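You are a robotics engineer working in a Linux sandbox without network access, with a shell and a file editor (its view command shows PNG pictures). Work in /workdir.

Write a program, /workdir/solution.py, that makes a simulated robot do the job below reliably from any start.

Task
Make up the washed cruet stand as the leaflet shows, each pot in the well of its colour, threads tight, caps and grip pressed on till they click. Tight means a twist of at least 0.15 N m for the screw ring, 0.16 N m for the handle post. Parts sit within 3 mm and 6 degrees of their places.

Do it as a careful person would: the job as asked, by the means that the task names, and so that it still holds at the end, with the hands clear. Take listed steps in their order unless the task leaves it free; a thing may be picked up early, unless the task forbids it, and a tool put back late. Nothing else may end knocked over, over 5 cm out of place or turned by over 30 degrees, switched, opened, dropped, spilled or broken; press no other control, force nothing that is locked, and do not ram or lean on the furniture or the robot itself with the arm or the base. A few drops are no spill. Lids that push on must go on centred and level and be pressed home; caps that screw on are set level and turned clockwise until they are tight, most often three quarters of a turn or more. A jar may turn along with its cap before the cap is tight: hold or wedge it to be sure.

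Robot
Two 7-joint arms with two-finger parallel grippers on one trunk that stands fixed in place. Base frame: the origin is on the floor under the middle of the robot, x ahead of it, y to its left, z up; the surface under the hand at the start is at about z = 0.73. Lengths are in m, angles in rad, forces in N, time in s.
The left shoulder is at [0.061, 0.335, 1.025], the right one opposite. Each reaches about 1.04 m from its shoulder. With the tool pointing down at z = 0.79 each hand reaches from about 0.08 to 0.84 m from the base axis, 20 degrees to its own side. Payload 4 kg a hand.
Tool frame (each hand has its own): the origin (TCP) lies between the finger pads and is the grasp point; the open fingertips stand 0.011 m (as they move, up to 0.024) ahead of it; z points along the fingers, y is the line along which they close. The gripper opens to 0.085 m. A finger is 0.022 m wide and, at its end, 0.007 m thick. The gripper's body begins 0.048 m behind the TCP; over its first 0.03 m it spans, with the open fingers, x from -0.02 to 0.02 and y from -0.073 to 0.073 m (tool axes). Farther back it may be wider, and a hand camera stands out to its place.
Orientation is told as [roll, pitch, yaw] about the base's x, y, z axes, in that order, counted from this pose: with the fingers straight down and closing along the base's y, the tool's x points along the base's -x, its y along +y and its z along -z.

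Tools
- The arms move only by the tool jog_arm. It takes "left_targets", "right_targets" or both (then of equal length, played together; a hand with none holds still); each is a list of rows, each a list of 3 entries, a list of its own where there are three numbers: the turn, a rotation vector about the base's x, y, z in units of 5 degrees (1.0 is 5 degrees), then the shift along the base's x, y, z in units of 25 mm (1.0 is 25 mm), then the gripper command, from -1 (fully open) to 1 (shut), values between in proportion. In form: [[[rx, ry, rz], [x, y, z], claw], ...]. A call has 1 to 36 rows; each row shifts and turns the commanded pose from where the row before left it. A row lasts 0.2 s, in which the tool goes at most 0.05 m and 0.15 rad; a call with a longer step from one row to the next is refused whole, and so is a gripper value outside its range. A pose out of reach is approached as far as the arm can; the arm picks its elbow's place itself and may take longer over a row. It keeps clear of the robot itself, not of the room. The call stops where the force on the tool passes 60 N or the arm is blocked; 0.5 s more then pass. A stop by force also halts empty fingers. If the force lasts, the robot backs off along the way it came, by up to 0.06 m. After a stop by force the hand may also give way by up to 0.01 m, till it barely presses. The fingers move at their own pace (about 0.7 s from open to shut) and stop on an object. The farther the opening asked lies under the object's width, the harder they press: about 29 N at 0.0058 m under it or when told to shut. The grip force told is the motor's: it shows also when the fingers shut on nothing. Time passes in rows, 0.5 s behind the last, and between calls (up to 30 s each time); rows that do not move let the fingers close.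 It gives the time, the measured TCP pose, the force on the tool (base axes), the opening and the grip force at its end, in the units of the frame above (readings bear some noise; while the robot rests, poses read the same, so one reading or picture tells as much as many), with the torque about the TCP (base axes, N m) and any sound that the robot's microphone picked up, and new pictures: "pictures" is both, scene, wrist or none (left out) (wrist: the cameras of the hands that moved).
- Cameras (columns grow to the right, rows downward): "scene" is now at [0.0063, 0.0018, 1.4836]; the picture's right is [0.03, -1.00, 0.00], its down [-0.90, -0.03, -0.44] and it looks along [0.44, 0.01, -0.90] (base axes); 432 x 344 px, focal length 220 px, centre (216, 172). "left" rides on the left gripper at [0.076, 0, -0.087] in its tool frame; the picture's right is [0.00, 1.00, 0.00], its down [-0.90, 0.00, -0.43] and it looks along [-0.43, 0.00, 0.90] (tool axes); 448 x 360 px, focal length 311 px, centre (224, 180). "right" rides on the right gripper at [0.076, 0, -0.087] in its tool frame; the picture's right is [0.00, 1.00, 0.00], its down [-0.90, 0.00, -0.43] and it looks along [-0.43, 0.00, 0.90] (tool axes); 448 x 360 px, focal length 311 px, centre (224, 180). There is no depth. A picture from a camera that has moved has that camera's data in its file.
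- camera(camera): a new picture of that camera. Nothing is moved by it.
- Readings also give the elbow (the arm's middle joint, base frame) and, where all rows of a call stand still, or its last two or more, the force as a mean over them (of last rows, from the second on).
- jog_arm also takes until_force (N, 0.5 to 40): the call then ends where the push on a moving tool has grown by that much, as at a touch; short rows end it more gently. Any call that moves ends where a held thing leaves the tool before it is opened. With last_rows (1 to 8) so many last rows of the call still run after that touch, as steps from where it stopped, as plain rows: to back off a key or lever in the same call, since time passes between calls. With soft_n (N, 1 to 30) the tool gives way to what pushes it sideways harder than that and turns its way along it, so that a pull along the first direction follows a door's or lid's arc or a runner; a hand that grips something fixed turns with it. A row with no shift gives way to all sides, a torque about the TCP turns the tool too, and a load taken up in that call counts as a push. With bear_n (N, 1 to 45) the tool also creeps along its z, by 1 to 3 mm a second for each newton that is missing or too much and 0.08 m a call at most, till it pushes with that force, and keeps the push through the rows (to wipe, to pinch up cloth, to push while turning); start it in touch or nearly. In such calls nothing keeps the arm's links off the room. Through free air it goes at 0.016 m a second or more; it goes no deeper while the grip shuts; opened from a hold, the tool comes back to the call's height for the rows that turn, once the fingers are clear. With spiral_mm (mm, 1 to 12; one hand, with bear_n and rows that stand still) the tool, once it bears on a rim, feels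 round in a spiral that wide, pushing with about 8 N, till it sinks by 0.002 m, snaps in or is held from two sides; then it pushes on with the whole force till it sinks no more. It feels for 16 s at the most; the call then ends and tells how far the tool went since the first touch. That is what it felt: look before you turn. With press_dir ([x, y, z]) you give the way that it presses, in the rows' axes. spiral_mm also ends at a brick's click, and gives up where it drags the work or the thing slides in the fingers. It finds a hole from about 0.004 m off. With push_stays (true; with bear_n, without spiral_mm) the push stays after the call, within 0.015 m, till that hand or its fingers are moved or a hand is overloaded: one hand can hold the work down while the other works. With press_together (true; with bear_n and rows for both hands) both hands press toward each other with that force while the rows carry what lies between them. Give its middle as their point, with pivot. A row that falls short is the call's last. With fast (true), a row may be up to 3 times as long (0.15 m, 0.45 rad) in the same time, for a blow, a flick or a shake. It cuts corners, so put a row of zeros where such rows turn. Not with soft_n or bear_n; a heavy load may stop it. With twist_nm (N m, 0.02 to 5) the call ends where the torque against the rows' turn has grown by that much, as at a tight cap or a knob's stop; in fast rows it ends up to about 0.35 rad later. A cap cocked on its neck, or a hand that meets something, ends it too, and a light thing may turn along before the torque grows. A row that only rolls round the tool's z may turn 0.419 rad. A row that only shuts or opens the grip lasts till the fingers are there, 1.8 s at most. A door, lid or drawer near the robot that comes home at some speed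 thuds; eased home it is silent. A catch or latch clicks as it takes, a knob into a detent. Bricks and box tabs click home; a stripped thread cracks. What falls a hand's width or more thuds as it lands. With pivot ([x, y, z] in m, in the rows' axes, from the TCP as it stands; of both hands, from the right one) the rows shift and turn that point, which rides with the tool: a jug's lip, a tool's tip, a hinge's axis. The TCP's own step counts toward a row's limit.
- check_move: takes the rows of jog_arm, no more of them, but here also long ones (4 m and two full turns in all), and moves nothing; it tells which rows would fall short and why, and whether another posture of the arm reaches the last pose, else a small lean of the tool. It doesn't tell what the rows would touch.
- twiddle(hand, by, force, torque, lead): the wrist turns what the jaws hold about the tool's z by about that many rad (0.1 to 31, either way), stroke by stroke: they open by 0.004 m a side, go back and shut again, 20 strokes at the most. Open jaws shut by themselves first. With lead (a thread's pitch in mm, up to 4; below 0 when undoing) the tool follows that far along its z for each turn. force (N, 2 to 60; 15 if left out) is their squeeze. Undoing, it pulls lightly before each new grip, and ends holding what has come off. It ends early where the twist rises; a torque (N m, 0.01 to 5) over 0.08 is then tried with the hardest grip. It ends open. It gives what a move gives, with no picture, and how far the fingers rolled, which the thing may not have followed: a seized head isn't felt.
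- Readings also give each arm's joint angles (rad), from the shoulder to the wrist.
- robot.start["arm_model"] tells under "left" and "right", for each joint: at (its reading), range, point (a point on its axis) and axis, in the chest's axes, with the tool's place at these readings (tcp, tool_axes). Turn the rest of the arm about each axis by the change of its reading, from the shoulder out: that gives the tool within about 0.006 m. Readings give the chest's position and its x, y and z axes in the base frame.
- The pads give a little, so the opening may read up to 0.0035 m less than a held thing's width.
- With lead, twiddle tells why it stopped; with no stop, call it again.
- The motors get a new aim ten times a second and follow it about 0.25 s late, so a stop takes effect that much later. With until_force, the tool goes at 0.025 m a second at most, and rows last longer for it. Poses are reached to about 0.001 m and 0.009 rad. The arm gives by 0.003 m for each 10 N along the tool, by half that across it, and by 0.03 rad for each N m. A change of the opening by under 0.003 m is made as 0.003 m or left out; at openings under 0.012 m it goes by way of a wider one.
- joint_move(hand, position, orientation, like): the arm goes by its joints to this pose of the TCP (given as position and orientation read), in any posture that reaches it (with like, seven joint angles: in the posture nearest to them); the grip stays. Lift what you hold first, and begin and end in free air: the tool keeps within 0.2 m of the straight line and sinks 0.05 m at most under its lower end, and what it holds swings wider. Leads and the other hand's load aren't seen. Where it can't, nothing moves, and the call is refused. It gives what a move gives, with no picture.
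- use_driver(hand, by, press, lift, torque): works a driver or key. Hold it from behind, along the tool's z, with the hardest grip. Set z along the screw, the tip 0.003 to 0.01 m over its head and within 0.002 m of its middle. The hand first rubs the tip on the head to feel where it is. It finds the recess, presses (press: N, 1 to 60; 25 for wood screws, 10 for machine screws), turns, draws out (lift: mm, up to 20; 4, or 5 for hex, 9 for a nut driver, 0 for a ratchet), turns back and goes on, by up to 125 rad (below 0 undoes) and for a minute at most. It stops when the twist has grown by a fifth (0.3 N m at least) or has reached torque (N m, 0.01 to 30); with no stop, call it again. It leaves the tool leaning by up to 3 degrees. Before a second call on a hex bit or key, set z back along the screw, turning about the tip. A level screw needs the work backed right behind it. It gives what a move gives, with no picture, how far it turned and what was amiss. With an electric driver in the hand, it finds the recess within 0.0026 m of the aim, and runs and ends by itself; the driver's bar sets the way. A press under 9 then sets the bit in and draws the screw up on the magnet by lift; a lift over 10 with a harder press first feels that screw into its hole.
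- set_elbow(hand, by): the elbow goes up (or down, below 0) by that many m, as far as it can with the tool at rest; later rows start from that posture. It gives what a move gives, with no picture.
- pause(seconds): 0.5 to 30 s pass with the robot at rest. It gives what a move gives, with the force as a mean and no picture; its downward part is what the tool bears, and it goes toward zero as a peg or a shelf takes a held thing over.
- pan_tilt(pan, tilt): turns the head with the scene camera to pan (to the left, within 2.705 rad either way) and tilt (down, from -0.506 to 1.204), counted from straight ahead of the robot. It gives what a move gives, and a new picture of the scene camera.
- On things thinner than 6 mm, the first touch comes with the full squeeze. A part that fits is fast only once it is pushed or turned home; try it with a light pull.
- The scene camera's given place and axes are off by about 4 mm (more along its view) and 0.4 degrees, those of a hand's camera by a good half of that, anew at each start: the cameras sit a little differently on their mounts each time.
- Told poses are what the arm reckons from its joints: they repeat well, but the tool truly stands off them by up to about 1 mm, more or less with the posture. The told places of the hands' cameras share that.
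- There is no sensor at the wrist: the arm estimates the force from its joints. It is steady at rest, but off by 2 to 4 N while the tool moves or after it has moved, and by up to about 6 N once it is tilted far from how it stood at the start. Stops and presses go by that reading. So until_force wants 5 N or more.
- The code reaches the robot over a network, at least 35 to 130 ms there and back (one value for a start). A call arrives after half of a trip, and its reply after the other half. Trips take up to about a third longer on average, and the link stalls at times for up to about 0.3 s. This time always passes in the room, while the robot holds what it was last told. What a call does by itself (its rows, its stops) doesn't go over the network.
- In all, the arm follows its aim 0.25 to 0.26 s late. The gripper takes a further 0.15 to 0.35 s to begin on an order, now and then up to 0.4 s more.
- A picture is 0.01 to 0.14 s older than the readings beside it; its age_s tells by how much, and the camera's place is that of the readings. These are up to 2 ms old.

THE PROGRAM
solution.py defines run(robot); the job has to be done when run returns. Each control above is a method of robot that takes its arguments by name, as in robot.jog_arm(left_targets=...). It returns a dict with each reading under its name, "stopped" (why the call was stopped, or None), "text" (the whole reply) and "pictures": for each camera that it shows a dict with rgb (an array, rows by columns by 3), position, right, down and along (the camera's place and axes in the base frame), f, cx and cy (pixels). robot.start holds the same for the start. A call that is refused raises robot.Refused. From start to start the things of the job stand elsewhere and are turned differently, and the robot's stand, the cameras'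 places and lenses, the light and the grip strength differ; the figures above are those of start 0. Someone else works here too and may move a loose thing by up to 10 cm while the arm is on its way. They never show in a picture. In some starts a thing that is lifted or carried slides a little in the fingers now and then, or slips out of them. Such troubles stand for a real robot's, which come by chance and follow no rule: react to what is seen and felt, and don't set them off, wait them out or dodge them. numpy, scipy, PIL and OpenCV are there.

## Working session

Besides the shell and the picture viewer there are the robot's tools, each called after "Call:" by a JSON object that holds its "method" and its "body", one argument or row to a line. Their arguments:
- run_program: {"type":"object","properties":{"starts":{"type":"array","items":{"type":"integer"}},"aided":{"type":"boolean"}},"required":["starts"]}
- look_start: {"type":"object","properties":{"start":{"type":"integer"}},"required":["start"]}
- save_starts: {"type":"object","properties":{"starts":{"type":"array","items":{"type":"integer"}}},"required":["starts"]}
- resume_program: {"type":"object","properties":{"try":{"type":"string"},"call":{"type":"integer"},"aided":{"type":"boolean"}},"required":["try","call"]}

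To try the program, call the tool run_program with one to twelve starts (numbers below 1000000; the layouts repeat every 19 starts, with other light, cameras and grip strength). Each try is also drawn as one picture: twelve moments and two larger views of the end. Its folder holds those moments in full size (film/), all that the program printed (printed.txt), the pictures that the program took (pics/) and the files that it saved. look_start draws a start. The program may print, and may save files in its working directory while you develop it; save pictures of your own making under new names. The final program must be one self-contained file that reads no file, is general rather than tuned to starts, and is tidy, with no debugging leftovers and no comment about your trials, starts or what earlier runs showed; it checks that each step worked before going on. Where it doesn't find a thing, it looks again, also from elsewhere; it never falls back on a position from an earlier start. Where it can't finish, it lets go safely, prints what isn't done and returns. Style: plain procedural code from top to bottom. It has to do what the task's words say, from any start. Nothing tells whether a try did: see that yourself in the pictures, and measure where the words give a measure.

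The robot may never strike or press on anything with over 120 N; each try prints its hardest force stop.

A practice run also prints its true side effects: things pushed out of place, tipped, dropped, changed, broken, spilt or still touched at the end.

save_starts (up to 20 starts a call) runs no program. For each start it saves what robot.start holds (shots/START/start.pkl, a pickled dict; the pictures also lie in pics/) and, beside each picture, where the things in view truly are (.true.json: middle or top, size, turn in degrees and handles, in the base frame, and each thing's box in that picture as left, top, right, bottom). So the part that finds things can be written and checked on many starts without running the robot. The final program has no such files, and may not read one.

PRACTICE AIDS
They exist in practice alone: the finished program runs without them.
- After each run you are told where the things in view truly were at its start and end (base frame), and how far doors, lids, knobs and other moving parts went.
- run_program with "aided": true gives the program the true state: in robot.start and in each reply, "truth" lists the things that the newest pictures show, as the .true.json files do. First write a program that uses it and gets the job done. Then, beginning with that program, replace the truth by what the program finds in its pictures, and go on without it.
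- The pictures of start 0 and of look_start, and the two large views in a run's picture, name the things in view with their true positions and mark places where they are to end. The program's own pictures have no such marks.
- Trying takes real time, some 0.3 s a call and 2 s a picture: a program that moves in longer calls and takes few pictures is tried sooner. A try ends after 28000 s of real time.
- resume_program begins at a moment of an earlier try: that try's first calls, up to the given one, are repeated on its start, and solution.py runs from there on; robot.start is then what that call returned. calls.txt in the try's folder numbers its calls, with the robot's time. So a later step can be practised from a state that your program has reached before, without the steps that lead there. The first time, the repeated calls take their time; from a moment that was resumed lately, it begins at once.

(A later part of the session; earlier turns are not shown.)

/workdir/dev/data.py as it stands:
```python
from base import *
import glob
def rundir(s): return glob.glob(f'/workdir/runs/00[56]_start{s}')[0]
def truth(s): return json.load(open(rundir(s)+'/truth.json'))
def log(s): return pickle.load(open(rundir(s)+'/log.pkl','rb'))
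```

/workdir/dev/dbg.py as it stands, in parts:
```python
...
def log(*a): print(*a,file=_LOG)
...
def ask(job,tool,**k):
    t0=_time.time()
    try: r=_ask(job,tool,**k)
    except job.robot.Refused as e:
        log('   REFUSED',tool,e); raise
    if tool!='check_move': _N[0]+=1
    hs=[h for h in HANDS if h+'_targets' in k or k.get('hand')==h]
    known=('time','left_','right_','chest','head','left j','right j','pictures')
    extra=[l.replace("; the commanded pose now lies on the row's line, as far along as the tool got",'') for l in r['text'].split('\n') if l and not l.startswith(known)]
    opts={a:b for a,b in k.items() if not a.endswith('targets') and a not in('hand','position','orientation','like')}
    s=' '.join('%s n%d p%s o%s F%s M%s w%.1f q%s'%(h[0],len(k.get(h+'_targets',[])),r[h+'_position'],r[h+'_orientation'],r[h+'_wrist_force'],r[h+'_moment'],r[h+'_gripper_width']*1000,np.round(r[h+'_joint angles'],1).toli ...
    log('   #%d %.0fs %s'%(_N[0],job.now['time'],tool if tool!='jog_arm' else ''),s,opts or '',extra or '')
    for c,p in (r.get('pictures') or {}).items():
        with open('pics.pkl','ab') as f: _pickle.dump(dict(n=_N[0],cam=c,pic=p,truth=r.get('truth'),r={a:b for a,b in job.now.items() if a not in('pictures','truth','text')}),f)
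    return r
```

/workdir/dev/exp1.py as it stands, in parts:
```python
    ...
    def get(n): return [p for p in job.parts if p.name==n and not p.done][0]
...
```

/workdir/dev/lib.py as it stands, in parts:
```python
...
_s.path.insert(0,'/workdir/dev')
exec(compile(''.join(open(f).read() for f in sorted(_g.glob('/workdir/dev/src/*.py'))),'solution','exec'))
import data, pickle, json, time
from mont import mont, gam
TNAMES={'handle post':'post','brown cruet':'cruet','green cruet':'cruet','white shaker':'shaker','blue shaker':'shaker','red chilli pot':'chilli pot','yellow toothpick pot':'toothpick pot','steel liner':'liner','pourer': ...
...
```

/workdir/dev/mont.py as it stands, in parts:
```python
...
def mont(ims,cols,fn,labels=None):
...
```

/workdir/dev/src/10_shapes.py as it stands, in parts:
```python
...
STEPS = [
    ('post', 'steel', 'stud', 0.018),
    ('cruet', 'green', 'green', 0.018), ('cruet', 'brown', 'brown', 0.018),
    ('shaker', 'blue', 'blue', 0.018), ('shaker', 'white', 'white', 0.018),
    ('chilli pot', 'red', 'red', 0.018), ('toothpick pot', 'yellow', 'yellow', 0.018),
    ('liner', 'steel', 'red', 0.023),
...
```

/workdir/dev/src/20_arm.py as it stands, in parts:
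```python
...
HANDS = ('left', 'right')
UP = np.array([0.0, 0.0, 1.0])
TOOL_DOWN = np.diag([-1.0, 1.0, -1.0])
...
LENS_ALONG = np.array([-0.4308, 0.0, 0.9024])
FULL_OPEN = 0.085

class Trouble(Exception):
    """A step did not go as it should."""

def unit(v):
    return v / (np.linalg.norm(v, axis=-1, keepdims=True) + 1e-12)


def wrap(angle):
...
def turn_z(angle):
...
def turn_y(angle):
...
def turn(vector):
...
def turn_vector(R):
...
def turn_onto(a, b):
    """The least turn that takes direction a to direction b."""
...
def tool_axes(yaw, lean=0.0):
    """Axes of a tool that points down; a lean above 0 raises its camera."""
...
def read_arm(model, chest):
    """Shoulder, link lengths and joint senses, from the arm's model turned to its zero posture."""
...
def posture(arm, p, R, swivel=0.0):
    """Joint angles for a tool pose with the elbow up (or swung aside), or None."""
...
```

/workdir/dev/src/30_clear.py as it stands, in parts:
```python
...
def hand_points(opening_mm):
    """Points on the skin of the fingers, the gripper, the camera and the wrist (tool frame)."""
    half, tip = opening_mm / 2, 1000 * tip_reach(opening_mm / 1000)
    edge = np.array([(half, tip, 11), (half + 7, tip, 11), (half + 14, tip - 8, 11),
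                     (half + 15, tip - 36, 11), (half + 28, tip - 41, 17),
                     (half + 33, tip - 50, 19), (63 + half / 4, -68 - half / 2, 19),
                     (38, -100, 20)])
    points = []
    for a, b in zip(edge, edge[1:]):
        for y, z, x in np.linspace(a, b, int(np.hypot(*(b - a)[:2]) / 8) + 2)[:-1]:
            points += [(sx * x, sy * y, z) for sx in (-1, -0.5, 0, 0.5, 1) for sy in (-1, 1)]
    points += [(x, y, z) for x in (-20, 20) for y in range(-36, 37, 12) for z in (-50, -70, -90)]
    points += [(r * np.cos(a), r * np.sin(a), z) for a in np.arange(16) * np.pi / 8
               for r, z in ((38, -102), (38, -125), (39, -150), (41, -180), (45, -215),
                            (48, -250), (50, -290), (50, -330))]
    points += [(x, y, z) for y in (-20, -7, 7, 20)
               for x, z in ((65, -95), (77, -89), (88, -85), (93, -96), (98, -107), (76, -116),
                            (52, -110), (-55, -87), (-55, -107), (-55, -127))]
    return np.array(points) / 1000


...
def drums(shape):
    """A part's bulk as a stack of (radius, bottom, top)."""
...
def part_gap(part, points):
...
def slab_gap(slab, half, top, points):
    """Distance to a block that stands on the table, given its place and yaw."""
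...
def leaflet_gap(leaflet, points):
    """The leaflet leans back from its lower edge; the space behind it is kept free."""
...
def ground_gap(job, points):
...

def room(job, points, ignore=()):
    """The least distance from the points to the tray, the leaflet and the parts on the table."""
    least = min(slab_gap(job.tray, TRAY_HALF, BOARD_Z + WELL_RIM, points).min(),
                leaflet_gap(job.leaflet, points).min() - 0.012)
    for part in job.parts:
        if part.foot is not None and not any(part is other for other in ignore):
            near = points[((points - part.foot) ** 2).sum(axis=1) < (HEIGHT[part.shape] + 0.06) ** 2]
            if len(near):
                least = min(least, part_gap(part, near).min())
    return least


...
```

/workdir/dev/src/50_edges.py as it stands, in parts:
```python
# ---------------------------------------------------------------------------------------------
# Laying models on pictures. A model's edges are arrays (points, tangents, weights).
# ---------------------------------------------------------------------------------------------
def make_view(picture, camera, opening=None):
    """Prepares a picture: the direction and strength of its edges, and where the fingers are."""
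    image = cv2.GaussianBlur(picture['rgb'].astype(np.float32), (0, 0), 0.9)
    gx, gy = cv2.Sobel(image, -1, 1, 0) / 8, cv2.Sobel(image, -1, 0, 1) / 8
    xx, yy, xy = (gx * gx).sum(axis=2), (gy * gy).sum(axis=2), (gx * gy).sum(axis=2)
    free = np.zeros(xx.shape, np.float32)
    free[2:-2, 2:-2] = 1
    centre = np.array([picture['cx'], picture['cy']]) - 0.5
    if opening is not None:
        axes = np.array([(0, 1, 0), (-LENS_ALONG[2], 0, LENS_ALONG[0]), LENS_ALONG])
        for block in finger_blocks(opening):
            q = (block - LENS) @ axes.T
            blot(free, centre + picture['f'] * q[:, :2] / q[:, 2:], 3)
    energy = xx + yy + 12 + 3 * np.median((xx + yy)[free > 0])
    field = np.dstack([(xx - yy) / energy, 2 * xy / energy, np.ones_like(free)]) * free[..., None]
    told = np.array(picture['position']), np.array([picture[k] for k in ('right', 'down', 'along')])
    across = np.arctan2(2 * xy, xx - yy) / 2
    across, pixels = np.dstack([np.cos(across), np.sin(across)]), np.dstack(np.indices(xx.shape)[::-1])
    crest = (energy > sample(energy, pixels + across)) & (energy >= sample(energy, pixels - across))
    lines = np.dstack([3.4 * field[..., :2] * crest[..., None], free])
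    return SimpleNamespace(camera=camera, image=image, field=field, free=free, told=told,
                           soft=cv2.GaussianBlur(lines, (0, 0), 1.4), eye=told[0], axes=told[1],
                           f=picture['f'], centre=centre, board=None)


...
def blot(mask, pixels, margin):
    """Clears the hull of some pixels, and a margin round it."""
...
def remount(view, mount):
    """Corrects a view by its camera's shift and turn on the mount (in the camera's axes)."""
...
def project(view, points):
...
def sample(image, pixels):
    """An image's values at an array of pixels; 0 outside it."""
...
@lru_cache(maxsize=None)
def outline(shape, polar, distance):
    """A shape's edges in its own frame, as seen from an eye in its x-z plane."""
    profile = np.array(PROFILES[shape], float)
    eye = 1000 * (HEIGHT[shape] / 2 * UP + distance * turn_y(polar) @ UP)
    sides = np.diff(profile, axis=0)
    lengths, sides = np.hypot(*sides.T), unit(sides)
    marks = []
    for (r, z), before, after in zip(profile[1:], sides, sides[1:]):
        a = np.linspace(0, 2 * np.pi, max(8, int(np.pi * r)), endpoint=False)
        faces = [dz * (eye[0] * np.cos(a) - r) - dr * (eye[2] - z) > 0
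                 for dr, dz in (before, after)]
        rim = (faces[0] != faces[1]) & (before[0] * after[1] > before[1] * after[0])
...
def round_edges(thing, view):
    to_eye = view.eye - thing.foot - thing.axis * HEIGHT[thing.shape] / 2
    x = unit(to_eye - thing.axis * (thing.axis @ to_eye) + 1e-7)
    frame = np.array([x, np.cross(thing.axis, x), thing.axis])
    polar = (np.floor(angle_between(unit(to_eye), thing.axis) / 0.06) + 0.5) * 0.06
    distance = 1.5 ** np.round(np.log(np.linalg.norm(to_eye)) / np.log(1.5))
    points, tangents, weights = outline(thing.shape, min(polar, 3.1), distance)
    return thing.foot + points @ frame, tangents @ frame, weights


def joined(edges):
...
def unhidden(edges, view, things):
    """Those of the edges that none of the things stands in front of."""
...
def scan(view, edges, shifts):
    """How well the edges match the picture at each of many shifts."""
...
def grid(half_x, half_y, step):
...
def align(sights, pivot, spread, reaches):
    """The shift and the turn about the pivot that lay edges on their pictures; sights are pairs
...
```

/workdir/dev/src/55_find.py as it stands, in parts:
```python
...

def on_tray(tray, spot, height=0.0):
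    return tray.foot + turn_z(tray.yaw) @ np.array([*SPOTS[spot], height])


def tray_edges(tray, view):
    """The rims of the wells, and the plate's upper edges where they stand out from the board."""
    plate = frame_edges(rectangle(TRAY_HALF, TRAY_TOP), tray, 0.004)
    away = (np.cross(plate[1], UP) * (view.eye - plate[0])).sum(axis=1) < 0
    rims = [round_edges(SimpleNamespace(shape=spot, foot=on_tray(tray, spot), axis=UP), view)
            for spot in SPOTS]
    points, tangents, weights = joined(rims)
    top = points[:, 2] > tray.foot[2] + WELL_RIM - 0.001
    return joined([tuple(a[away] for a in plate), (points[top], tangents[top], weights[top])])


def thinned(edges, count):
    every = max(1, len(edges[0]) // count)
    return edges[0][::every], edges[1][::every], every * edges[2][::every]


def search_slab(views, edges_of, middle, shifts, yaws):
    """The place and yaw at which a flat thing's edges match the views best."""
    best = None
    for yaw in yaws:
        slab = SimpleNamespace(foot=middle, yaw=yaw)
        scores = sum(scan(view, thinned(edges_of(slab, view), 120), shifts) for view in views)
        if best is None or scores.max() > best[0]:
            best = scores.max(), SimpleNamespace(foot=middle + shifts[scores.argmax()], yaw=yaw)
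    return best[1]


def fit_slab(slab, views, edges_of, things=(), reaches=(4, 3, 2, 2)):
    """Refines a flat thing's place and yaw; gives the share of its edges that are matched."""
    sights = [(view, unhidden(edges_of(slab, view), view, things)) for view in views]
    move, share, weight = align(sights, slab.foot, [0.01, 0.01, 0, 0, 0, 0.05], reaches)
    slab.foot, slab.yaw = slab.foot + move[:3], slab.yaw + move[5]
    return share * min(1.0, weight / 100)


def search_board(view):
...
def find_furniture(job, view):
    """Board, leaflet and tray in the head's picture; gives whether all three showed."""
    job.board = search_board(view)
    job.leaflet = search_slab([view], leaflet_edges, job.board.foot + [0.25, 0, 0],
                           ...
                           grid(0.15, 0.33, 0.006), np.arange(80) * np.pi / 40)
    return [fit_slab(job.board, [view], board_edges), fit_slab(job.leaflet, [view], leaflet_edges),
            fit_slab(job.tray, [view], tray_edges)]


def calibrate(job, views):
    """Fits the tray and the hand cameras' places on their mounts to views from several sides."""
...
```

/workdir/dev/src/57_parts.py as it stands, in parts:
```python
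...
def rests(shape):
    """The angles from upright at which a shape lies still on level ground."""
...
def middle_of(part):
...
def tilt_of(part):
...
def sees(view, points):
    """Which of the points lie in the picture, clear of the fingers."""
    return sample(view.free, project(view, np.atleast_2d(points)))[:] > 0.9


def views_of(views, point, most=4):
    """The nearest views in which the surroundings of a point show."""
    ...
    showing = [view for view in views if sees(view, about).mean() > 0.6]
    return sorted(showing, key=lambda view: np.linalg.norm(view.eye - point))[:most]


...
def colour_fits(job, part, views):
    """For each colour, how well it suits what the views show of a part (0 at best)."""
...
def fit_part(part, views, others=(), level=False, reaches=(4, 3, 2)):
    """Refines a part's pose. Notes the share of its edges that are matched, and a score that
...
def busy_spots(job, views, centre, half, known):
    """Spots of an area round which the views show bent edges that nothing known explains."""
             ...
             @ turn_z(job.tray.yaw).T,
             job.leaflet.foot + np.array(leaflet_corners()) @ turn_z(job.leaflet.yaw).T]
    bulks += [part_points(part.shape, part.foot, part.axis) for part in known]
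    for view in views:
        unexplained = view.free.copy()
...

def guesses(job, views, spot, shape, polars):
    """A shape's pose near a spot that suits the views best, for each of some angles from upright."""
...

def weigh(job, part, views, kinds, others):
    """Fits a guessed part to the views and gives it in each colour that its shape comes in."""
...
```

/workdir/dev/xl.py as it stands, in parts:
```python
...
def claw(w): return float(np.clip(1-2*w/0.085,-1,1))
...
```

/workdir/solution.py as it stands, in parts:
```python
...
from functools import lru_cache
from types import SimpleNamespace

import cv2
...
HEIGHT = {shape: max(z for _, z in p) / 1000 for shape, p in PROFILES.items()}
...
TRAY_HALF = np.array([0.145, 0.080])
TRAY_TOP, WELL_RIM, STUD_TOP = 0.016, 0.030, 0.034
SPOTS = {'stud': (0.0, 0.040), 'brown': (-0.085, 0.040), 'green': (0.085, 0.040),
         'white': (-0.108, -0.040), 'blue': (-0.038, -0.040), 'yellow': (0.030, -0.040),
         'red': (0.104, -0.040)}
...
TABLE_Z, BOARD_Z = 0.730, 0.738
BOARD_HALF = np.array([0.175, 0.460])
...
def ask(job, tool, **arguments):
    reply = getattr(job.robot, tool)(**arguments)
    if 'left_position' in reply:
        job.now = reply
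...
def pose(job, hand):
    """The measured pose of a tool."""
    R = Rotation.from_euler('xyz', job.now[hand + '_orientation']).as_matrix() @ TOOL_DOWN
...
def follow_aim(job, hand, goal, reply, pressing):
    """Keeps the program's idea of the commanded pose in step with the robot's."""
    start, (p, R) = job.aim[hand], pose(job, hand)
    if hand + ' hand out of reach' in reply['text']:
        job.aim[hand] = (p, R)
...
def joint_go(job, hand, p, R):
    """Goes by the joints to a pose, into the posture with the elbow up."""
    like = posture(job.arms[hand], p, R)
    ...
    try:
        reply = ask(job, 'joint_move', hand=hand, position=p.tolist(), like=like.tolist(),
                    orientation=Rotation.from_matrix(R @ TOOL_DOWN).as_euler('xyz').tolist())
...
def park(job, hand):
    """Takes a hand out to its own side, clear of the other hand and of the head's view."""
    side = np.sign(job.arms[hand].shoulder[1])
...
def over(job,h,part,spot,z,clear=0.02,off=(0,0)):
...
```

```bash
cd /workdir && cp -r dev/src dev/src_old1 && python3 - <<'E'
import re,glob
for f in glob.glob('dev/src/*.py'):
    s=open(f).read().replace('from types import SimpleNamespace\n','').replace('SimpleNamespace(','Thing(')
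    open(f,'w').write(s)
s=open('dev/src/20_arm.py').read()
s=s.replace('''def unit(v):''','''class Thing:
    """A plain record."""

    def __init__(self, **fields):
        vars(self).update(fields)


def copy_of(thing, **changes):
    return Thing(**{**vars(thing), **changes})


def distance(a, b):
    return np.linalg.norm(a - b)


def unit(v):''',1)
s+='''

def bearing(arm, p):
    """The direction from an arm's shoulder to a point, seen from above."""
    return np.arctan2(p[1] - arm.shoulder[1], p[0] - arm.shoulder[0])


def within_reach(arm, p, R):
    """The point itself, or the nearest one on its level that the arm can stretch to."""
    wrist = p - arm.links[2] * R[:, 2] - arm.shoulder
    most = np.sqrt(max(0.0, (0.99 * arm.links[:2].sum()) ** 2 - wrist[2] ** 2))
    return p - np.r_[unit(wrist[:2]) * max(0.0, np.hypot(*wrist[:2]) - most), 0]
'''
open('dev/src/20_arm.py','w').write(s)

s=open('dev/src/30_clear.py').read()
s=s.replace("points += [(x, y, z) for x in (-20, 20) for y in range(-36, 37, 12) for z in (-50, -70, -90)]","points += [(x, y, z) for x in (-20, 0, 20) for y in range(-36, 37, 12) for z in (-46, -68, -90)]")
a=s.index('def room(')
s=s[:a]+'''def on_tray(tray, spot, height=0.0):
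    return tray.foot + turn_z(tray.yaw) @ np.array([*SPOTS[spot], height])


def wells_of(tray):
    return [Thing(shape=spot, foot=on_tray(tray, spot), axis=UP) for spot in SPOTS]


def located(job, but=()):
    """The parts whose places on the table or the tray are known."""
    return [part for part in job.parts if part.foot is not None and part not in but]


def room(job, points, but=()):
    """The least distance from the points to the tray, the leaflet and the parts."""
    least = min(slab_gap(job.tray, TRAY_HALF, BOARD_Z + TRAY_TOP, points).min(),
                leaflet_gap(job.leaflet, points).min() - 0.012)
    for part in located(job, but) + wells_of(job.tray):
        near = points[((points - part.foot) ** 2).sum(axis=1) < (HEIGHT[part.shape] + 0.06) ** 2]
        if len(near):
            least = min(least, part_gap(part, near).min())
    return least


def hand_at(p, R, opening):
    return p + hand_points(int(round(opening * 1000))) @ R.T


def part_points(shape, foot, axis):
    """Points on a part's skin."""
    ring = np.array([(np.cos(a), np.sin(a), 0) for a in np.arange(12) * np.pi / 6])
    local = [r * ring + z * UP for r, lo, hi in drums(shape)
             for z in np.linspace(lo, hi, int((hi - lo) / 0.015) + 2)]
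    return foot + np.vstack(local) @ turn_onto(UP, unit(axis + [1e-6, 0, 0])).T


def skin(part):
    return part_points(part.shape, part.foot, part.axis)
'''
open('dev/src/30_clear.py','w').write(s)

s=open('dev/src/55_find.py').read()
a=s.index('def on_tray'); b=s.index('def tray_edges')
s=s[:a]+s[b:]
s=s.replace('''    rims = [round_edges(Thing(shape=spot, foot=on_tray(tray, spot), axis=UP), view)
            for spot in SPOTS]
    points, tangents, weights = joined(rims)
''','''    points, tangents, weights = joined([round_edges(well, view) for well in wells_of(tray)])
''')
s=s.replace('''    return [fit_slab(job.board, [view], board_edges), fit_slab(job.leaflet, [view], leaflet_edges),
            fit_slab(job.tray, [view], tray_edges)]
''','''    return min(fit_slab(job.board, [view], board_edges), fit_slab(job.tray, [view], tray_edges),
               fit_slab(job.leaflet, [view], leaflet_edges))
''').replace("gives whether all three showed","gives the poorest of their matches").replace("Thing(**vars(job.tray))","copy_of(job.tray)")
open('dev/src/55_find.py','w').write(s)
s=open('dev/src/50_edges.py').read()
s=s.replace('def outline(shape, polar, distance):','def outline(shape, polar, away):').replace('+ distance * turn_y(polar)','+ away * turn_y(polar)').replace('    distance = 1.5 **','    away = 1.5 **').replace('min(polar, 3.1), distance)','min(polar, 3.1), away)')
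open('dev/src/50_edges.py','w').write(s)
E
cat > dev/src/40_motion.py <<'E'


# ---------------------------------------------------------------------------------------------
# Moving. A way is a list of tool poses, a row apart; a number in it sets the fingers' opening.
# ---------------------------------------------------------------------------------------------

def ask(job, tool, **arguments):
    reply = getattr(job.robot, tool)(**arguments)
    if 'left_position' in reply:
        job.now = reply
    job.snapped |= 'snap' in reply['text']
    return reply


def pose(job, hand):
    """The measured pose of a tool."""
    R = Rotation.from_euler('xyz', job.now[hand + '_orientation']).as_matrix() @ TOOL_DOWN
    return np.array(job.now[hand + '_position']), R


def opening_of(job, hand):
    return job.now[hand + '_gripper_width']


def straight(start, p, R=None, step=0.043):
    """The straight way from one pose to another."""
    shift = p - start[0]
    spin = np.zeros(3) if R is None else turn_vector(R @ start[1].T)
    n = int(max(1, np.ceil(np.linalg.norm(shift) / step), np.ceil(np.linalg.norm(spin) / 0.14)))
    return [(start[0] + shift * k / n, turn(spin * k / n) @ start[1]) for k in range(1, n + 1)]


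def swung(start, centre, angle, step=0.14):
    """The way on which a pose swings about the upright through a point."""
    n = int(np.ceil(abs(angle) / step))
    return [(centre + turn_z(a) @ (start[0] - centre), turn_z(a) @ start[1])
            for a in angle * np.arange(1, n + 1) / n]


def follow_aim(job, hand, goal, reply, force):
    """Keeps the program's idea of the commanded pose in step with the robot's."""
    p, R = pose(job, hand)
    off, spin = p - goal[0], turn_vector(R @ goal[1].T)
    if hand + ' hand out of reach' in reply['text'] or np.linalg.norm(spin) > 0.03:
        job.aim[hand] = (p - GIVE * force * UP, R)
    elif force or reply['stopped']:
        job.aim[hand] = (np.r_[goal[0][:2] if np.hypot(*off[:2]) < 0.002 else p[:2],
                               p[2] - GIVE * force], goal[1])
    else:
        job.aim[hand] = (p - 0.8 * np.clip(off, -0.0005, 0.0005), turn(0.2 * spin) @ goal[1])


def jog(job, hand, way, **options):
    """Takes a tool along a way; ends at the first stop."""
    while True:
        batch, way = way[:36], way[36:]
        rows, (p0, R0) = [], job.aim[hand]
        for item in batch:
            if np.isscalar(item):
                job.claw[hand], item = min(item, FULL_OPEN), (p0, R0)
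            p, R = within_reach(job.arms[hand], *item), item[1]
            rows.append([(turn_vector(R @ R0.T) / np.radians(5)).tolist(),
                         ((p - p0) / 0.025).tolist(), float(1 - 2 * job.claw[hand] / FULL_OPEN)])
            p0, R0 = p, R
        wanted = {k: v for k, v in options.items() if k != 'pictures' or not way}
        reply = ask(job, 'jog_arm', **{hand + '_targets': rows}, **wanted)
        follow_aim(job, hand, (p0, R0), reply, options.get('bear_n', 0))
        if reply['stopped'] or not way:
            return reply
        if not np.isscalar(way[0]):
            way = straight(job.aim[hand], *way[0], step=0.048) + way[1:]


def move(job, hand, way, look=False):
    """Goes a way that should be free; gives the hand's view from its end if that is asked for."""
    reply = jog(job, hand, way + way[-1:] * look, pictures='wrist' if look else 'none')
    if reply['stopped']:
        raise Trouble('the %s hand was stopped: %s' % (hand, reply['stopped']))
    if look:
        view = make_view(reply['pictures'][hand], hand, opening_of(job, hand))
        remount(view, job.mounts[hand])
        return view


def joint_go(job, hand, p, R):
    """Goes by the joints to a pose, into the posture with the elbow up."""
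    like = posture(job.arms[hand], p, R)
    reply = ask(job, 'joint_move', hand=hand, position=p.tolist(),
                orientation=Rotation.from_matrix(R @ TOOL_DOWN).as_euler('xyz').tolist(),
                **({} if like is None else {'like': like.tolist()}))
    job.aim[hand] = pose(job, hand) if reply['stopped'] else (p, R)
    if reply['stopped']:
        raise Trouble('the %s hand was stopped: %s' % (hand, reply['stopped']))


def raised(job, hand, p, R):
    """The point over p at which the hand and its load pass over everything on the board."""
    tops = [skin(part)[:, 2].max() for part in located(job)] + [BOARD_Z + HEIGHT['post']]
    points, load = hand_points(30), job.held[hand]
    if load is not None:
        points = np.vstack([points, part_points(load.shape, load.grip_foot, load.grip_axis)])
    return np.array([p[0], p[1], max(p[2], max(tops) + 0.022 - (points @ R[2]).min())])


def sweep(job, hand, start, goal):
    """The way from start to goal that turns the way round which the wrist's last joint allows."""
    arm = job.arms[hand]
    total = goal[1] @ start[1].T
    yaw = np.arctan2(total[1, 0] - total[0, 1], total[0, 0] + total[1, 1])
    bearings = [bearing(arm, p - arm.links[2] * R[:, 2]) for p, R in (start, goal)]
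    last = job.now[hand + '_joint angles'][6] * arm.senses[6]
    yaw += 2 * np.pi * np.round((last - yaw + wrap(bearings[1] - bearings[0])) / (2 * np.pi))
    rest, shift = turn_vector(turn_z(-yaw) @ total), goal[0] - start[0]
    n = int(max(1, np.ceil(np.linalg.norm(shift) / 0.043),
                np.ceil((abs(yaw) + np.linalg.norm(rest)) / 0.145)))
    return [(start[0] + shift * t, turn_z(yaw * t) @ turn(rest * t) @ start[1])
            for t in np.arange(1, n + 1) / n]


def travel(job, hand, p, R, look=False):
    """Up, over everything, and to the cruising height over a point."""
    arm, (p0, R0) = job.arms[hand], job.aim[hand]
    high0, high1 = raised(job, hand, p0, R0), raised(job, hand, p, R)
    way, goal = straight((p0, R0), high0), within_reach(arm, high1, R)
    if max(R0[2, 2], R[2, 2]) < -0.9:
        view = move(job, hand, way + sweep(job, hand, (high0, R0), (high1, R)), look)
        wanted = posture(arm, goal, R)
        if distance(pose(job, hand)[0], goal) < 0.004 and (
                wanted is None or np.abs(wanted - job.now[hand + '_joint angles']).max() < 0.7):
            return view
        way = [job.aim[hand]]
    move(job, hand, way + straight(way[-1], way[-1][0] + 0.04 * UP))
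    joint_go(job, hand, within_reach(arm, high1 + 0.04 * UP, R), R)
    return move(job, hand, straight(job.aim[hand], high1, R), look)


def park(job, hand):
    """Takes a hand out to its own side, clear of the other hand and of the head's view."""
    arm = job.arms[hand]
    p = np.array([0.33, np.sign(arm.shoulder[1]) * 0.62, 1.03])
    if distance(job.aim[hand][0], p) > 0.02:
        last = job.now[hand + '_joint angles'][6] * arm.senses[6]
        travel(job, hand, p, tool_axes(bearing(arm, p) + np.pi - np.clip(last, -1.5, 1.5)))


def other_hand(hand):
    return HANDS[1 - HANDS.index(hand)]
E
sed -i 's/^FULL_OPEN = 0.085$/&\nGIVE = 0.0006  # how much deeper than the tool its aim lies, for each newton that it presses with/' dev/src/20_arm.py
python3 - <<'E'
s=open('/workdir/dev/src/57_parts.py').read()
s=s.replace("    return sample(view.free, project(view, np.atleast_2d(points)))[:] > 0.9","    return sample(view.free, project(view, points)) > 0.9")
s=s.replace("key=lambda view: np.linalg.norm(view.eye - point))","key=lambda view: distance(view.eye, point))")
s=s.replace("    bulks += [part_points(part.shape, part.foot, part.axis) for part in known]\n","    bulks += [skin(part) for part in known]\n")
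s=s[:s.index('def weigh(')]+'''def kind_of(part):
    return part.shape, part.colour


def loose(job):
    """The parts that are neither in a hand nor in their places."""
    return [part for part in job.parts if part.step is None and part not in job.held.values()]


def weigh(job, guess, views, kinds, others, level):
    """Fits a guessed part to the views and gives it in each colour that its shape comes in."""
    part = fit_part(Thing(shape=guess.shape, foot=guess.foot, axis=guess.axis, views=views),
                    views, others, level)
    afloat = abs(ground_gap(job, skin(part)).min())
    part.score -= np.interp(tilt_of(part), [0, 0.01, 2.3, 2.8], [0, 0.5, 0.6, 1.2])
    part.score -= min(1.0, 150 * max(0, afloat - 0.003))
    fits = colour_fits(job, part, views)
    return [copy_of(part, colour=colour, score=part.score + 0.7 * fits[colour])
            for shape, colour in kinds if shape == part.shape]


def explain(job, views, spot, kinds, others):
    """The ways in which a part of one of the kinds could be what the views show at a spot."""
    views = views_of(views, spot)
    if not views:
        return []
    fits = colour_fits(job, Thing(shape='sifter', foot=spot - 0.006 * UP, axis=UP), views)
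    liking = {shape: max(fits[c] for s, c in kinds if s == shape) for shape, _ in kinds}

    def best_of(guessed, count):
        return sorted(guessed, key=lambda part: -part.score - 0.5 * liking[part.shape])[:count]

    standing = best_of([guesses(job, views, spot, shape, [0.0])[0] for shape in liking], 5)
    found = [o for part in standing for o in weigh(job, part, views, kinds, others, True)]
    best = max(found, key=lambda part: part.score)
    inland = slab_gap(job.board, BOARD_HALF, 1, best.foot[None])[0] < -0.012
    if best.share < (0.55 if inland else 0.8):
        toppled = [part for shape in liking if liking[shape] > max(fits.values()) - 1.2
                   for part in guesses(job, views, spot, shape, [0.35, 0.65] + rests(shape)[1:])]
        found += [o for part in standing[:2] + best_of(toppled, 6)
                  for o in weigh(job, part, views, kinds, others, False)]
    return found


def overlap(a, b):
    return min(part_gap(a, middle_of(b)[None])[0] - 0.004, part_gap(a, skin(b)).min() + 0.005) < 0


def still_there(job, part, views):
    trial = fit_part(copy_of(part), views, located(job, [part]), level=True)
    return trial.share > 0.2 and distance(trial.foot, part.foot) < 0.004


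def assign(options, needs, known):
    """Gives the best options to the parts that are astray; needs holds the score each must have."""
    chosen = {}
    for option in sorted(options, key=lambda option: -option.score):
        ways = {part: 0.0 if part.foot is None else distance(part.foot, option.foot)
                for part in needs if part not in chosen and kind_of(part) == kind_of(option)
                and option.score > needs[part]}
        if ways and min(ways.values()) < 0.16 and not any(
                overlap(option, other) for other in known + list(chosen.values())):
            chosen[min(ways, key=ways.get)] = option
    return chosen


def take_stock(job, views, centre, half):
    """Checks the loose parts against new views, and looks in an area for those that are astray.
    Gives the parts that have left their places and were not found."""
    needs, gone = {}, []
    for part in loose(job):
        showing = [] if part.foot is None else views_of(views, middle_of(part))
        if showing and still_there(job, part, showing):
            part.views = views_of(part.views + showing, middle_of(part))
        else:
            needs[part] = 0.5 if showing or part.foot is None else 2.0
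            gone += [part] if showing else []
    known, kinds = located(job, gone), sorted({kind_of(part) for part in needs})
    options, tried, chosen = [], [], {}
    for _ in range(4 if needs else 0):
        sure = known + [option for option in chosen.values() if option.score > 1.5]
        spots = [spot for spot in busy_spots(job, views, centre, half, sure)[:40]
                 if all(distance(spot, other) > 0.01 for other in tried)]
        if not spots:
            break
        tried += spots
        options += [option for spot in spots for option in explain(job, views, spot, kinds, sure)]
        chosen = assign(options, needs, known)
    for part, option in chosen.items():
        vars(part).update(vars(option))
    return [part for part in gone if part not in chosen]


def settle(job, part):
    """Works out afresh, from the nearest views of a part, what it is and how it lies."""
    others, kinds = located(job, [part]), sorted({kind_of(other) for other in loose(job)})
    spot = np.array([*middle_of(part)[:2], BOARD_Z + 0.012])
    options = explain(job, part.views, spot, kinds, others)
    options += weigh(job, part, part.views, kinds, others, tilt_of(part) < 0.01)
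    best = max((option for option in options if overlap(option, part)), default=None,
               key=lambda option: option.score + 0.3 * (kind_of(option) == kind_of(part)))
    if best is not None and kind_of(best) == kind_of(part) and best.score > 0.2:
        vars(part).update(vars(best))
        return
    lose(part)
    if best is not None and best.score > 1.0:
        vars(min((other for other in loose(job) if kind_of(other) == kind_of(best)),
                 key=lambda other: other.score)).update(vars(best))
    raise Trouble('the %s is not where it was taken to be' % part.shape)


def lose(part, near=None):
    part.last_seen = part.foot if near is None else near
    part.foot, part.views, part.score = None, [], 0.0
'''
open('/workdir/dev/src/57_parts.py','w').write(s)
E
cat > dev/src/60_look.py <<'E'


# ---------------------------------------------------------------------------------------------
# Looking
# ---------------------------------------------------------------------------------------------

def view_of(job, hand, point, heading, height=0.0):
    """A hand's view of a point from a little way off, looking in about the given direction."""
    arm = job.arms[hand]
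    park(job, other_hand(hand))
    inward = bearing(arm, point) + np.pi
    R = tool_axes(inward + np.clip(wrap(heading - inward), -2.3, 2.3))
    p = np.array([*point[:2], height]) + 0.045 * R[:, 0]
    p[0] = max(p[0], 0.27)
    while leaflet_gap(job.leaflet, hand_at(raised(job, hand, p, R), R, FULL_OPEN)).min() < 0.03:
        p[0] -= 0.02
    if job.claw[hand] < FULL_OPEN:
        high = raised(job, hand, *job.aim[hand])
        move(job, hand, straight(job.aim[hand], high) + [FULL_OPEN])
    return travel(job, hand, p, R, look=True)


def survey_views(job, variant):
    """Each hand goes along its half of the board and back, looking the way it goes."""
    views, rng = [], np.random.default_rng(variant)
    for hand, side in zip(HANDS, (1, -1)):
        for x, y, heading in ((0.0, 0.50, -1.8), (0.04, 0.30, -1.6), (0.0, 0.08, -1.8),
                              (0.0, 0.02, np.pi), (0.03, 0.0, 1.8), (0.0, 0.22, 1.6),
                              (0.03, 0.44, 1.8)):
            x, y, heading = (x, y, heading) + (variant > 0) * rng.uniform(-1, 1, 3) * (0.1, 0.1, 0.7)
            views.append(view_of(job, hand, job.board.foot + [x, side * y, 0], side * heading, 0.98))
    return views


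def take_stock_of_table(job, views):
    for part in take_stock(job, views, job.board.foot + [0.06, 0, 0], (0.25, 0.68)):
        lose(part)


def first_look(job):
    """Finds the furniture with the head's camera, and then everything with those of the hands."""
    for hand in HANDS:
        park(job, hand)
    for variant, (pan, tilt) in enumerate(((0.0, 1.05), (0.25, 0.95), (-0.25, 1.15))):
        picture = ask(job, 'pan_tilt', pan=pan, tilt=tilt)['pictures']['scene']
        if find_furniture(job, make_view(picture, 'scene')) < 0.3:
            continue
        views, rough = survey_views(job, variant), job.tray
        job.tray = search_slab(views, tray_edges, rough.foot, grid(0.03, 0.03, 0.002),
                               rough.yaw + np.linspace(-0.04, 0.04, 5))
        calibrate(job, views)
        if fit_slab(job.tray, views, tray_edges) < 0.4:
            continue
        job.board = search_slab(views, board_edges, job.board.foot, grid(0.045, 0.03, 0.002),
                                job.board.yaw + np.linspace(-0.05, 0.05, 13))
        job.leaflet.foot = job.leaflet.foot + job.tray.foot - rough.foot
        fit_slab(job.board, views, board_edges)
        fit_slab(job.leaflet, views, leaflet_edges, reaches=(12, 8, 5, 3))
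        take_stock_of_table(job, views)
        return
    raise Trouble('the board with the tray and the leaflet was not found')


def nearer_hand(job, point):
    return min(HANDS, key=lambda hand: abs(distance(job.arms[hand].shoulder[:2], point[:2]) - 0.45)
               + 0.05 * (job.aim[hand][0][2] > 1.02))


def look_round(job, point):
    """Views of a point from two sides."""
    hand = nearer_hand(job, point)
    inward = bearing(job.arms[hand], point) + np.pi
    side = 1 if job.now[hand + '_joint angles'][6] * job.arms[hand].senses[6] < 0 else -1
    return [view_of(job, hand, point, inward + side * by) for by in (1.1, -1.1)]


def check_on(job, part, views):
    """Takes stock round a part that is to be picked up, and refines its pose."""
    if part in take_stock(job, views, middle_of(part), (0.15, 0.15)):
        lose(part)
        raise Trouble('the %s has been moved' % part.shape)
    settle(job, part)


def find_part(job, step):
    """A loose part for a step. One that is lost is sought where it was, and then all over."""
    for variant in range(5):
        parts = [part for part in loose(job) if kind_of(part) == (step.shape, step.colour)]
        found = [part for part in parts if part.foot is not None]
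        if found:
            seat = on_tray(job.tray, step.spot)
            return min(found, key=lambda part: distance(part.foot, seat) + tilt_of(part))
        if variant == 0 and parts[0].last_seen is not None:
            take_stock(job, look_round(job, parts[0].last_seen), parts[0].last_seen, (0.2, 0.2))
        elif 0 < variant < 4:
            job.surveys += 1
            views = survey_views(job, job.surveys)
            follow_tray(job, views)
            take_stock_of_table(job, views)
    return None


def seated(job):
    return [part for part in job.parts if part.step is not None]


def follow_tray(job, views):
    """Refits the tray, with what stands in it, to new views; gives whether it was found."""
    def stand_edges(tray, view):
        parts = [Thing(shape=part.shape, foot=on_tray(tray, part.step.spot, part.step.height),
                       axis=UP) for part in seated(job)]
        edges = [unhidden(tray_edges(tray, view), view, parts + located(job, seated(job)))]
        for part in parts:
            points, tangents, weights = unhidden(round_edges(part, view), view,
                                                 [other for other in parts if other is not part])
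            edges.append((points, tangents, 0.3 * weights))
        return joined(edges)

    tray = copy_of(job.tray)
    share = fit_slab(tray, views, stand_edges)
    if share < 0.4:
        moved = search_slab(views, stand_edges, tray.foot, grid(0.13, 0.13, 0.003),
                            tray.yaw + np.linspace(-0.6, 0.6, 41))
        tray, share = max((tray, share), (moved, fit_slab(moved, views, stand_edges)),
                          key=lambda found: found[1])
    if share < 0.25:
        return False
    job.tray = tray
    for part in seated(job):
        part.foot = on_tray(tray, part.step.spot, part.step.height)
    return True


def fit_in_hand(job, hand, view):
    """Refits a held part's pose between the fingers, and then blots it out of the view."""
    part, (p, R) = job.held[hand], pose(job, hand)
    inside = copy_of(view, eye=(view.eye - p) @ R, axes=view.axes @ R)
    slides, fits = grid(0.012, 0.012, 0.001)[:, [0, 2, 1]], []
    for swing in (0.0, -0.15, 0.15, -0.3, 0.3):
        held = Thing(shape=part.shape, foot=turn_y(swing) @ part.grip_foot,
                     axis=turn_y(swing) @ part.grip_axis)
        edges = unhidden(round_edges(held, inside), inside, [])
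        scores = scan(inside, edges, slides) / edges[2].sum() - 8 * np.linalg.norm(slides, axis=1)
        held.foot = held.foot + slides[scores.argmax()]
        for reaches in ((4, 3), (2, 2)):
            sight, pivot = (inside, unhidden(round_edges(held, inside), inside, [])), middle_of(held)
            step, share, _ = align([sight], pivot, [0.002, 0.0004, 0.0007, 0.003,
                                                    0.05 if swing else 0.012, 0], reaches)
            held.foot = pivot + step[:3] + turn(step[3:]) @ (held.foot - pivot)
            held.axis = turn(step[3:]) @ held.axis
        fits.append((share - 0.06 * (swing != 0), held))
    share, held = max(fits, key=lambda fit: fit[0])
    if share < 0.2:
        raise Trouble('the %s does not show between the fingers' % part.shape)
    part.grip_foot, part.grip_axis = held.foot, unit(held.axis * [1, 0, 1])
    blot(view.free, project(inside, skin(held)), 4)
    view.soft *= view.free[..., None]
E
cat > dev/exp5.py <<'E'
def run(robot):
    start=robot.start
    job=Thing(robot=robot,now=start,aim={},claw={h:FULL_OPEN for h in HANDS},held={h:None for h in HANDS},mounts={h:np.zeros(6) for h in HANDS},snapped=False,surveys=0,
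        parts=[Thing(shape=s,colour=c,foot=None,axis=UP,step=None,views=[],score=0.,last_seen=None) for s,c,_,_ in STEPS],
        arms={h:read_arm(start['arm_model'][h],np.array(start['chest position'])) for h in HANDS})
    for h in HANDS: job.aim[h]=pose(job,h)
    first_look(job)
    log('tray',job.tray.foot,np.degrees(job.tray.yaw),'board',job.board.foot,np.degrees(job.board.yaw),'leaflet',job.leaflet.foot,np.degrees(job.leaflet.yaw))
    for p in job.parts: log(p.colour,p.shape,None if p.foot is None else (np.round(middle_of(p),4),round(np.degrees(tilt_of(p))),round(p.score,1)))
E
python3 - <<'E'
s=open('/workdir/dev/lib.py').read()
s=s.replace("import data, pickle, json, time","import data, pickle, json, time\nSimpleNamespace=Thing")
open('/workdir/dev/lib.py','w').write(s)
E
python3 dev/build.py dev/dbg.py dev/exp5.py && python3 -m py_compile solution.py && python3 -m pyflakes solution.py 2>&1 | head
```

```text
python3.13: No module named pyflakes
```

Call:
{"method": "run_program", "body": {
  "starts": [20]
}}

```text
start 20: the program ran to its end; ended at 59 s after 24 calls; force stops 0; side effects: none; picture: runs/018_start20/film.png
truly, at the start (base frame, m): cruet tray middle [0.624, -0.025, 0.755], turned -75.0 degrees; brown cruet middle [0.502, 0.272, 0.783], turned 67.0 degrees; pourer middle [0.609, 0.237, 0.754], turned 95.0 degrees; green cruet middle [0.671, 0.231, 0.783], turned 119.0 degrees; pourer middle [0.395, 0.252, 0.754], turned -178.0 degrees; white shaker middle [0.425, -0.125, 0.771], turned -114.0 degrees; sifter middle [0.382, -0.239, 0.745], turned 167.0 degrees; blue shaker middle [0.391, -0.368, 0.771], turned -162.0 degrees; sifter middle [0.481, -0.24, 0.745], turned 12.0 degrees; red chilli pot middle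 [0.722, 0.393, 0.76], turned -171.0 degrees; steel liner middle [0.674, 0.306, 0.764], turned 113.0 degrees; red lid middle [0.495, 0.445, 0.752], turned 33.0 degrees; yellow toothpick pot middle [0.635, -0.464, 0.768], turned -39.0 degrees; dust cap middle [0.615, 0.437, 0.757], turned -90.0 degrees; dust cap middle [0.416, 0.081, 0.757], turned 43.0 degrees; screw ring middle [0.649, -0.29, 0.748], turned 51.0 degrees
truly, at the end (base frame, m): cruet tray middle [0.624, -0.025, 0.755], turned -75.0 degrees; brown cruet middle [0.502, 0.272, 0.783], turned 67.0 degrees; green cruet middle [0.671, 0.231, 0.783], turned 119.0 degrees; pourer middle [0.395, 0.252, 0.754], turned -178.0 degrees; white shaker middle [0.425, -0.125, 0.771], turned -114.0 degrees; sifter middle [0.382, -0.239, 0.745], turned 167.0 degrees; blue shaker middle [0.391, -0.368, 0.771], turned -162.0 degrees; red chilli pot middle [0.722, 0.393, 0.76], turned -171.0 degrees; steel liner middle [0.674, 0.306, 0.764], turned 113.0 degrees; red lid middle [0.495, 0.445, 0.752], turned 33.0 degrees; yellow toothpick pot middle [0.635, -0.464, 0.768], turned -39.0 degrees; dust cap middle [0.615, 0.437, 0.757], turned -90.0 degrees; dust cap middle [0.416, 0.081, 0.757], turned 43.0 degrees; screw ring middle [0.649, -0.29, 0.748], turned 51.0 degrees; screw ring middle [0.57, -0.477, 0.746], turned 0.0 degrees; yellow cap middle [0.467, -0.466, 0.745], turned 167.0 degrees
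```

```bash
cd /workdir && cut -c1-210 runs/018_start20/out.txt; cat >> dev/lib.py <<'E'
def pics(run):
    out=[]
    with open(_g.glob(f'/workdir/runs/{run}')[0]+'/pics.pkl','rb') as f:
        while True:
            try: out.append(pickle.load(f))
            except EOFError: return out
E
rm -f view/*.png; python3 -c "
import sys; sys.path.insert(0,'dev')
from lib import *
L=pics('018_start20'); mont([e['pic']['rgb'] for e in L],4,'view/a.png',[e['n'] for e in L])"
```

```text
   #1 4s  l n18 p[0.33 0.6197 1.0303] o[0.003 0.0 2.454] F[-1.0 -1.2 0.7] M[0.18 -0.35 0.03] w85.3 q[-0.6 0.2 0.3 1.6 -0.1 1.3 1.6] {'pictures': 'none'} 
   #2 7s  r n9 p[0.3296 -0.6205 1.0311] o[0.002 -0.005 0.831] F[-1.9 1.6 -0.8] M[-0.15 -0.36 -0.1] w85.3 q[-0.0 0.4 1.1 1.7 -0.3 1.3 -1.1] {'pictures': 'none'} 
   #3 8s  r n2 p[0.3306 -0.6202 1.0703] o[-0.002 0.0 0.829] F[-0.6 -0.1 -1.8] M[-0.01 -0.08 0.07] w85.3 q[0.0 0.3 1.1 1.6 -0.3 1.4 -1.2] {'pictures': 'none'} 
   #4 11s joint_move r n0 p[0.3296 -0.62 1.0701] o[0.005 -0.002 0.827] F[-1.7 0.2 -0.8] M[0.0 -0.25 0.05] w85.3 q[-0.8 0.2 0.1 1.5 -0.0 1.4 -1.5]  
   #5 12s  r n1 p[0.3297 -0.6197 1.0301] o[0.0 -0.002 0.827] F[-0.9 -1.8 -1.8] M[0.36 -0.13 0.1] w85.3 q[-0.8 0.2 0.1 1.6 -0.0 1.3 -1.5] {'pictures': 'none'} 
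   #6 14s pan_tilt  {'pan': 0.0, 'tilt': 1.05} 
   #7 18s  l n16 p[0.5465 0.5294 0.9795] o[0.0 0.002 -1.805] F[-0.8 -0.1 1.9] M[-0.06 -0.21 0.07] w85.3 q[-0.0 0.6 0.6 1.3 -0.4 1.3 -0.7] {'pictures': 'wrist'} 
   #8 20s  l n7 p[0.5766 0.3313 0.9798] o[0.0 0.0 -1.607] F[-0.7 -0.1 0.9] M[-0.02 -0.28 0.06] w85.3 q[0.4 0.6 0.6 1.4 -0.4 1.3 -1.2] {'pictures': 'wrist'} 
   #9 22s  l n8 p[0.5453 0.1095 0.9795] o[0.0 0.002 -1.805] F[0.7 -0.2 2.3] M[-0.03 -0.02 0.13] w85.3 q[0.7 0.6 0.6 1.3 -0.3 1.3 -1.5] {'pictures': 'wrist'} 
   #10 25s  l n12 p[0.5806 0.0067 0.9796] o[-0.002 -0.002 3.14] F[-1.0 -0.5 1.2] M[0.02 -0.16 0.13] w85.3 q[0.6 0.8 0.2 0.9 -0.2 1.5 -0.5] {'pictures': 'wrist'} 
   #11 28s  l n12 p[0.5759 -0.0571 0.9799] o[-0.003 0.0 1.8] F[0.6 -0.6 1.3] M[0.11 -0.03 0.11] w85.3 q[0.6 0.9 0.0 0.7 0.0 1.6 0.7] {'pictures': 'wrist'} 
   #12 31s  l n8 p[0.5361 0.1622 0.9799] o[0.0 0.0 1.6] F[-0.8 -0.8 1.4] M[0.01 -0.34 0.0] w85.3 q[0.3 0.5 -0.0 1.4 0.0 1.2 1.2] {'pictures': 'wrist'} 
   #13 33s  l n8 p[0.5759 0.3829 0.9796] o[0.0 0.0 1.801] F[-0.1 -0.4 1.8] M[-0.05 -0.03 0.05] w85.3 q[-0.1 0.5 0.0 1.3 -0.0 1.3 1.5] {'pictures': 'wrist'} 
   #14 36s  l n10 p[0.3308 0.6195 1.0304] o[0.005 0.0 2.494] F[1.1 -0.2 1.3] M[-0.05 0.05 0.02] w85.3 q[-0.6 0.2 0.3 1.6 -0.1 1.3 1.6] {'pictures': 'none'} 
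   #15 39s  r n9 p[0.5461 -0.5576 0.9803] o[0.002 -0.004 1.801] F[-1.2 -0.3 -0.3] M[-0.01 -0.21 0.04] w85.3 q[-0.6 0.6 -0.2 1.2 0.1 1.3 -1.0] {'pictures': 'wrist'} 
   #16 41s  r n7 p[0.5765 -0.3582 0.98] o[0.0 0.003 1.604] F[-1.7 -0.3 -1.7] M[-0.01 -0.16 -0.02] w85.3 q[-0.2 0.6 -0.2 1.3 0.1 1.3 -1.6] {'pictures': 'wrist'} 
   #17 43s  r n8 p[0.5453 -0.1367 0.98] o[0.0 0.004 1.796] F[-1.8 0.6 -1.4] M[-0.15 -0.26 0.05] w85.3 q[0.2 0.6 -0.3 1.3 0.1 1.3 -1.8] {'pictures': 'wrist'} 
   #18 46s  r n12 p[0.5805 -0.0329 0.9799] o[0.002 -0.004 -3.138] F[-2.0 0.4 1.5] M[-0.02 -0.1 0.1] w85.3 q[0.3 0.8 -0.5 0.9 0.4 1.5 -0.7] {'pictures': 'wrist'} 
   #19 49s  r n12 p[0.575 0.0312 0.9798] o[0.0 -0.003 -1.799] F[1.0 0.8 0.8] M[-0.09 0.22 0.04] w85.3 q[0.4 0.9 -0.8 0.7 0.6 1.6 0.5] {'pictures': 'wrist'} 
   #20 50s  r n2 p[0.5755 0.0306 1.0199] o[0.001 -0.002 -1.801] F[-0.6 2.2 -3.2] M[-0.23 -0.05 -0.14] w85.3 q[0.4 0.9 -0.8 0.6 0.6 1.7 0.5] {'pictures': 'none'} 
   #21 53s joint_move r n0 p[0.5755 0.0305 1.0199] o[0.0 -0.004 -1.799] F[-1.9 0.3 -0.7] M[-0.06 -0.32 0.1] w85.3 q[0.6 0.9 -0.0 0.6 0.0 1.7 0.7]  
   #22 54s  r n2 p[0.5753 0.0308 0.9792] o[0.0 -0.004 -1.801] F[-2.1 0.8 0.2] M[-0.07 -0.29 -0.05] w85.3 q[0.6 0.8 -0.0 0.8 0.0 1.5 0.7] {'pictures': 'wrist'} 
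   #23 56s  r n8 p[0.5362 -0.1886 0.981] o[-0.002 0.005 -1.599] F[-1.3 0.8 -1.8] M[-0.09 -0.16 0.16] w85.3 q[0.2 0.5 -0.1 1.4 0.0 1.2 1.2] {'pictures': 'wrist'} 
   #24 58s  r n8 p[0.5752 -0.4103 0.9798] o[0.0 0.004 -1.798] F[-1.6 0.1 0.6] M[0.07 -0.19 0.0] w85.3 q[-0.2 0.6 0.0 1.3 -0.0 1.3 1.5] {'pictures': 'wrist'} 
tray [ 0.62445073 -0.02504617  0.738     ] 284.89040305085615 board [ 0.55043312 -0.0101932   0.73      ] -0.1127222847645471 leaflet [0.78776072 0.11084218 0.73      ] -7.444625553916455
steel post (array([ 0.4997, -0.3803,  0.8113]), 0, np.float64(4.4))
green cruet (array([0.6723, 0.2315, 0.7826]), 0, np.float64(5.0))
brown cruet (array([0.5022, 0.2726, 0.7824]), 0, np.float64(3.7))
blue shaker (array([ 0.3901, -0.368 ,  0.7707]), 0, np.float64(4.5))
white shaker (array([ 0.4249, -0.1248,  0.7707]), 0, np.float64(3.9))
red chilli pot (array([0.723 , 0.3933, 0.759 ]), 0, np.float64(4.4))
yellow toothpick pot (array([ 0.6351, -0.4651,  0.7687]), 0, np.float64(3.3))
steel liner (array([0.6751, 0.3067, 0.7639]), 0, np.float64(4.5))
steel pourer (array([0.6097, 0.2375, 0.7544]), 0, np.float64(1.7))
steel pourer (array([0.3945, 0.253 , 0.7541]), 0, np.float64(0.9))
steel sifter (array([ 0.4803, -0.2407,  0.7458]), 0, np.float64(2.6))
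steel sifter (array([ 0.3806, -0.2389,  0.7456]), 0, np.float64(1.8))
black ring (array([ 0.6488, -0.2904,  0.748 ]), 0, np.float64(5.5))
black ring (array([ 0.5698, -0.4788,  0.7448]), 15, np.float64(4.3))
red dust cap (array([0.4161, 0.0816, 0.7568]), 0, np.float64(5.2))
red dust cap (array([0.6155, 0.4373, 0.757 ]), 0, np.float64(4.4))
brown grip (array([ 0.5828, -0.3694,  0.7564]), 0, np.float64(4.1))
red lid (array([0.4954, 0.4457, 0.7514]), 0, np.float64(3.8))
yellow cap (array([ 0.4665, -0.4666,  0.7461]), 0, np.float64(3.6))
```

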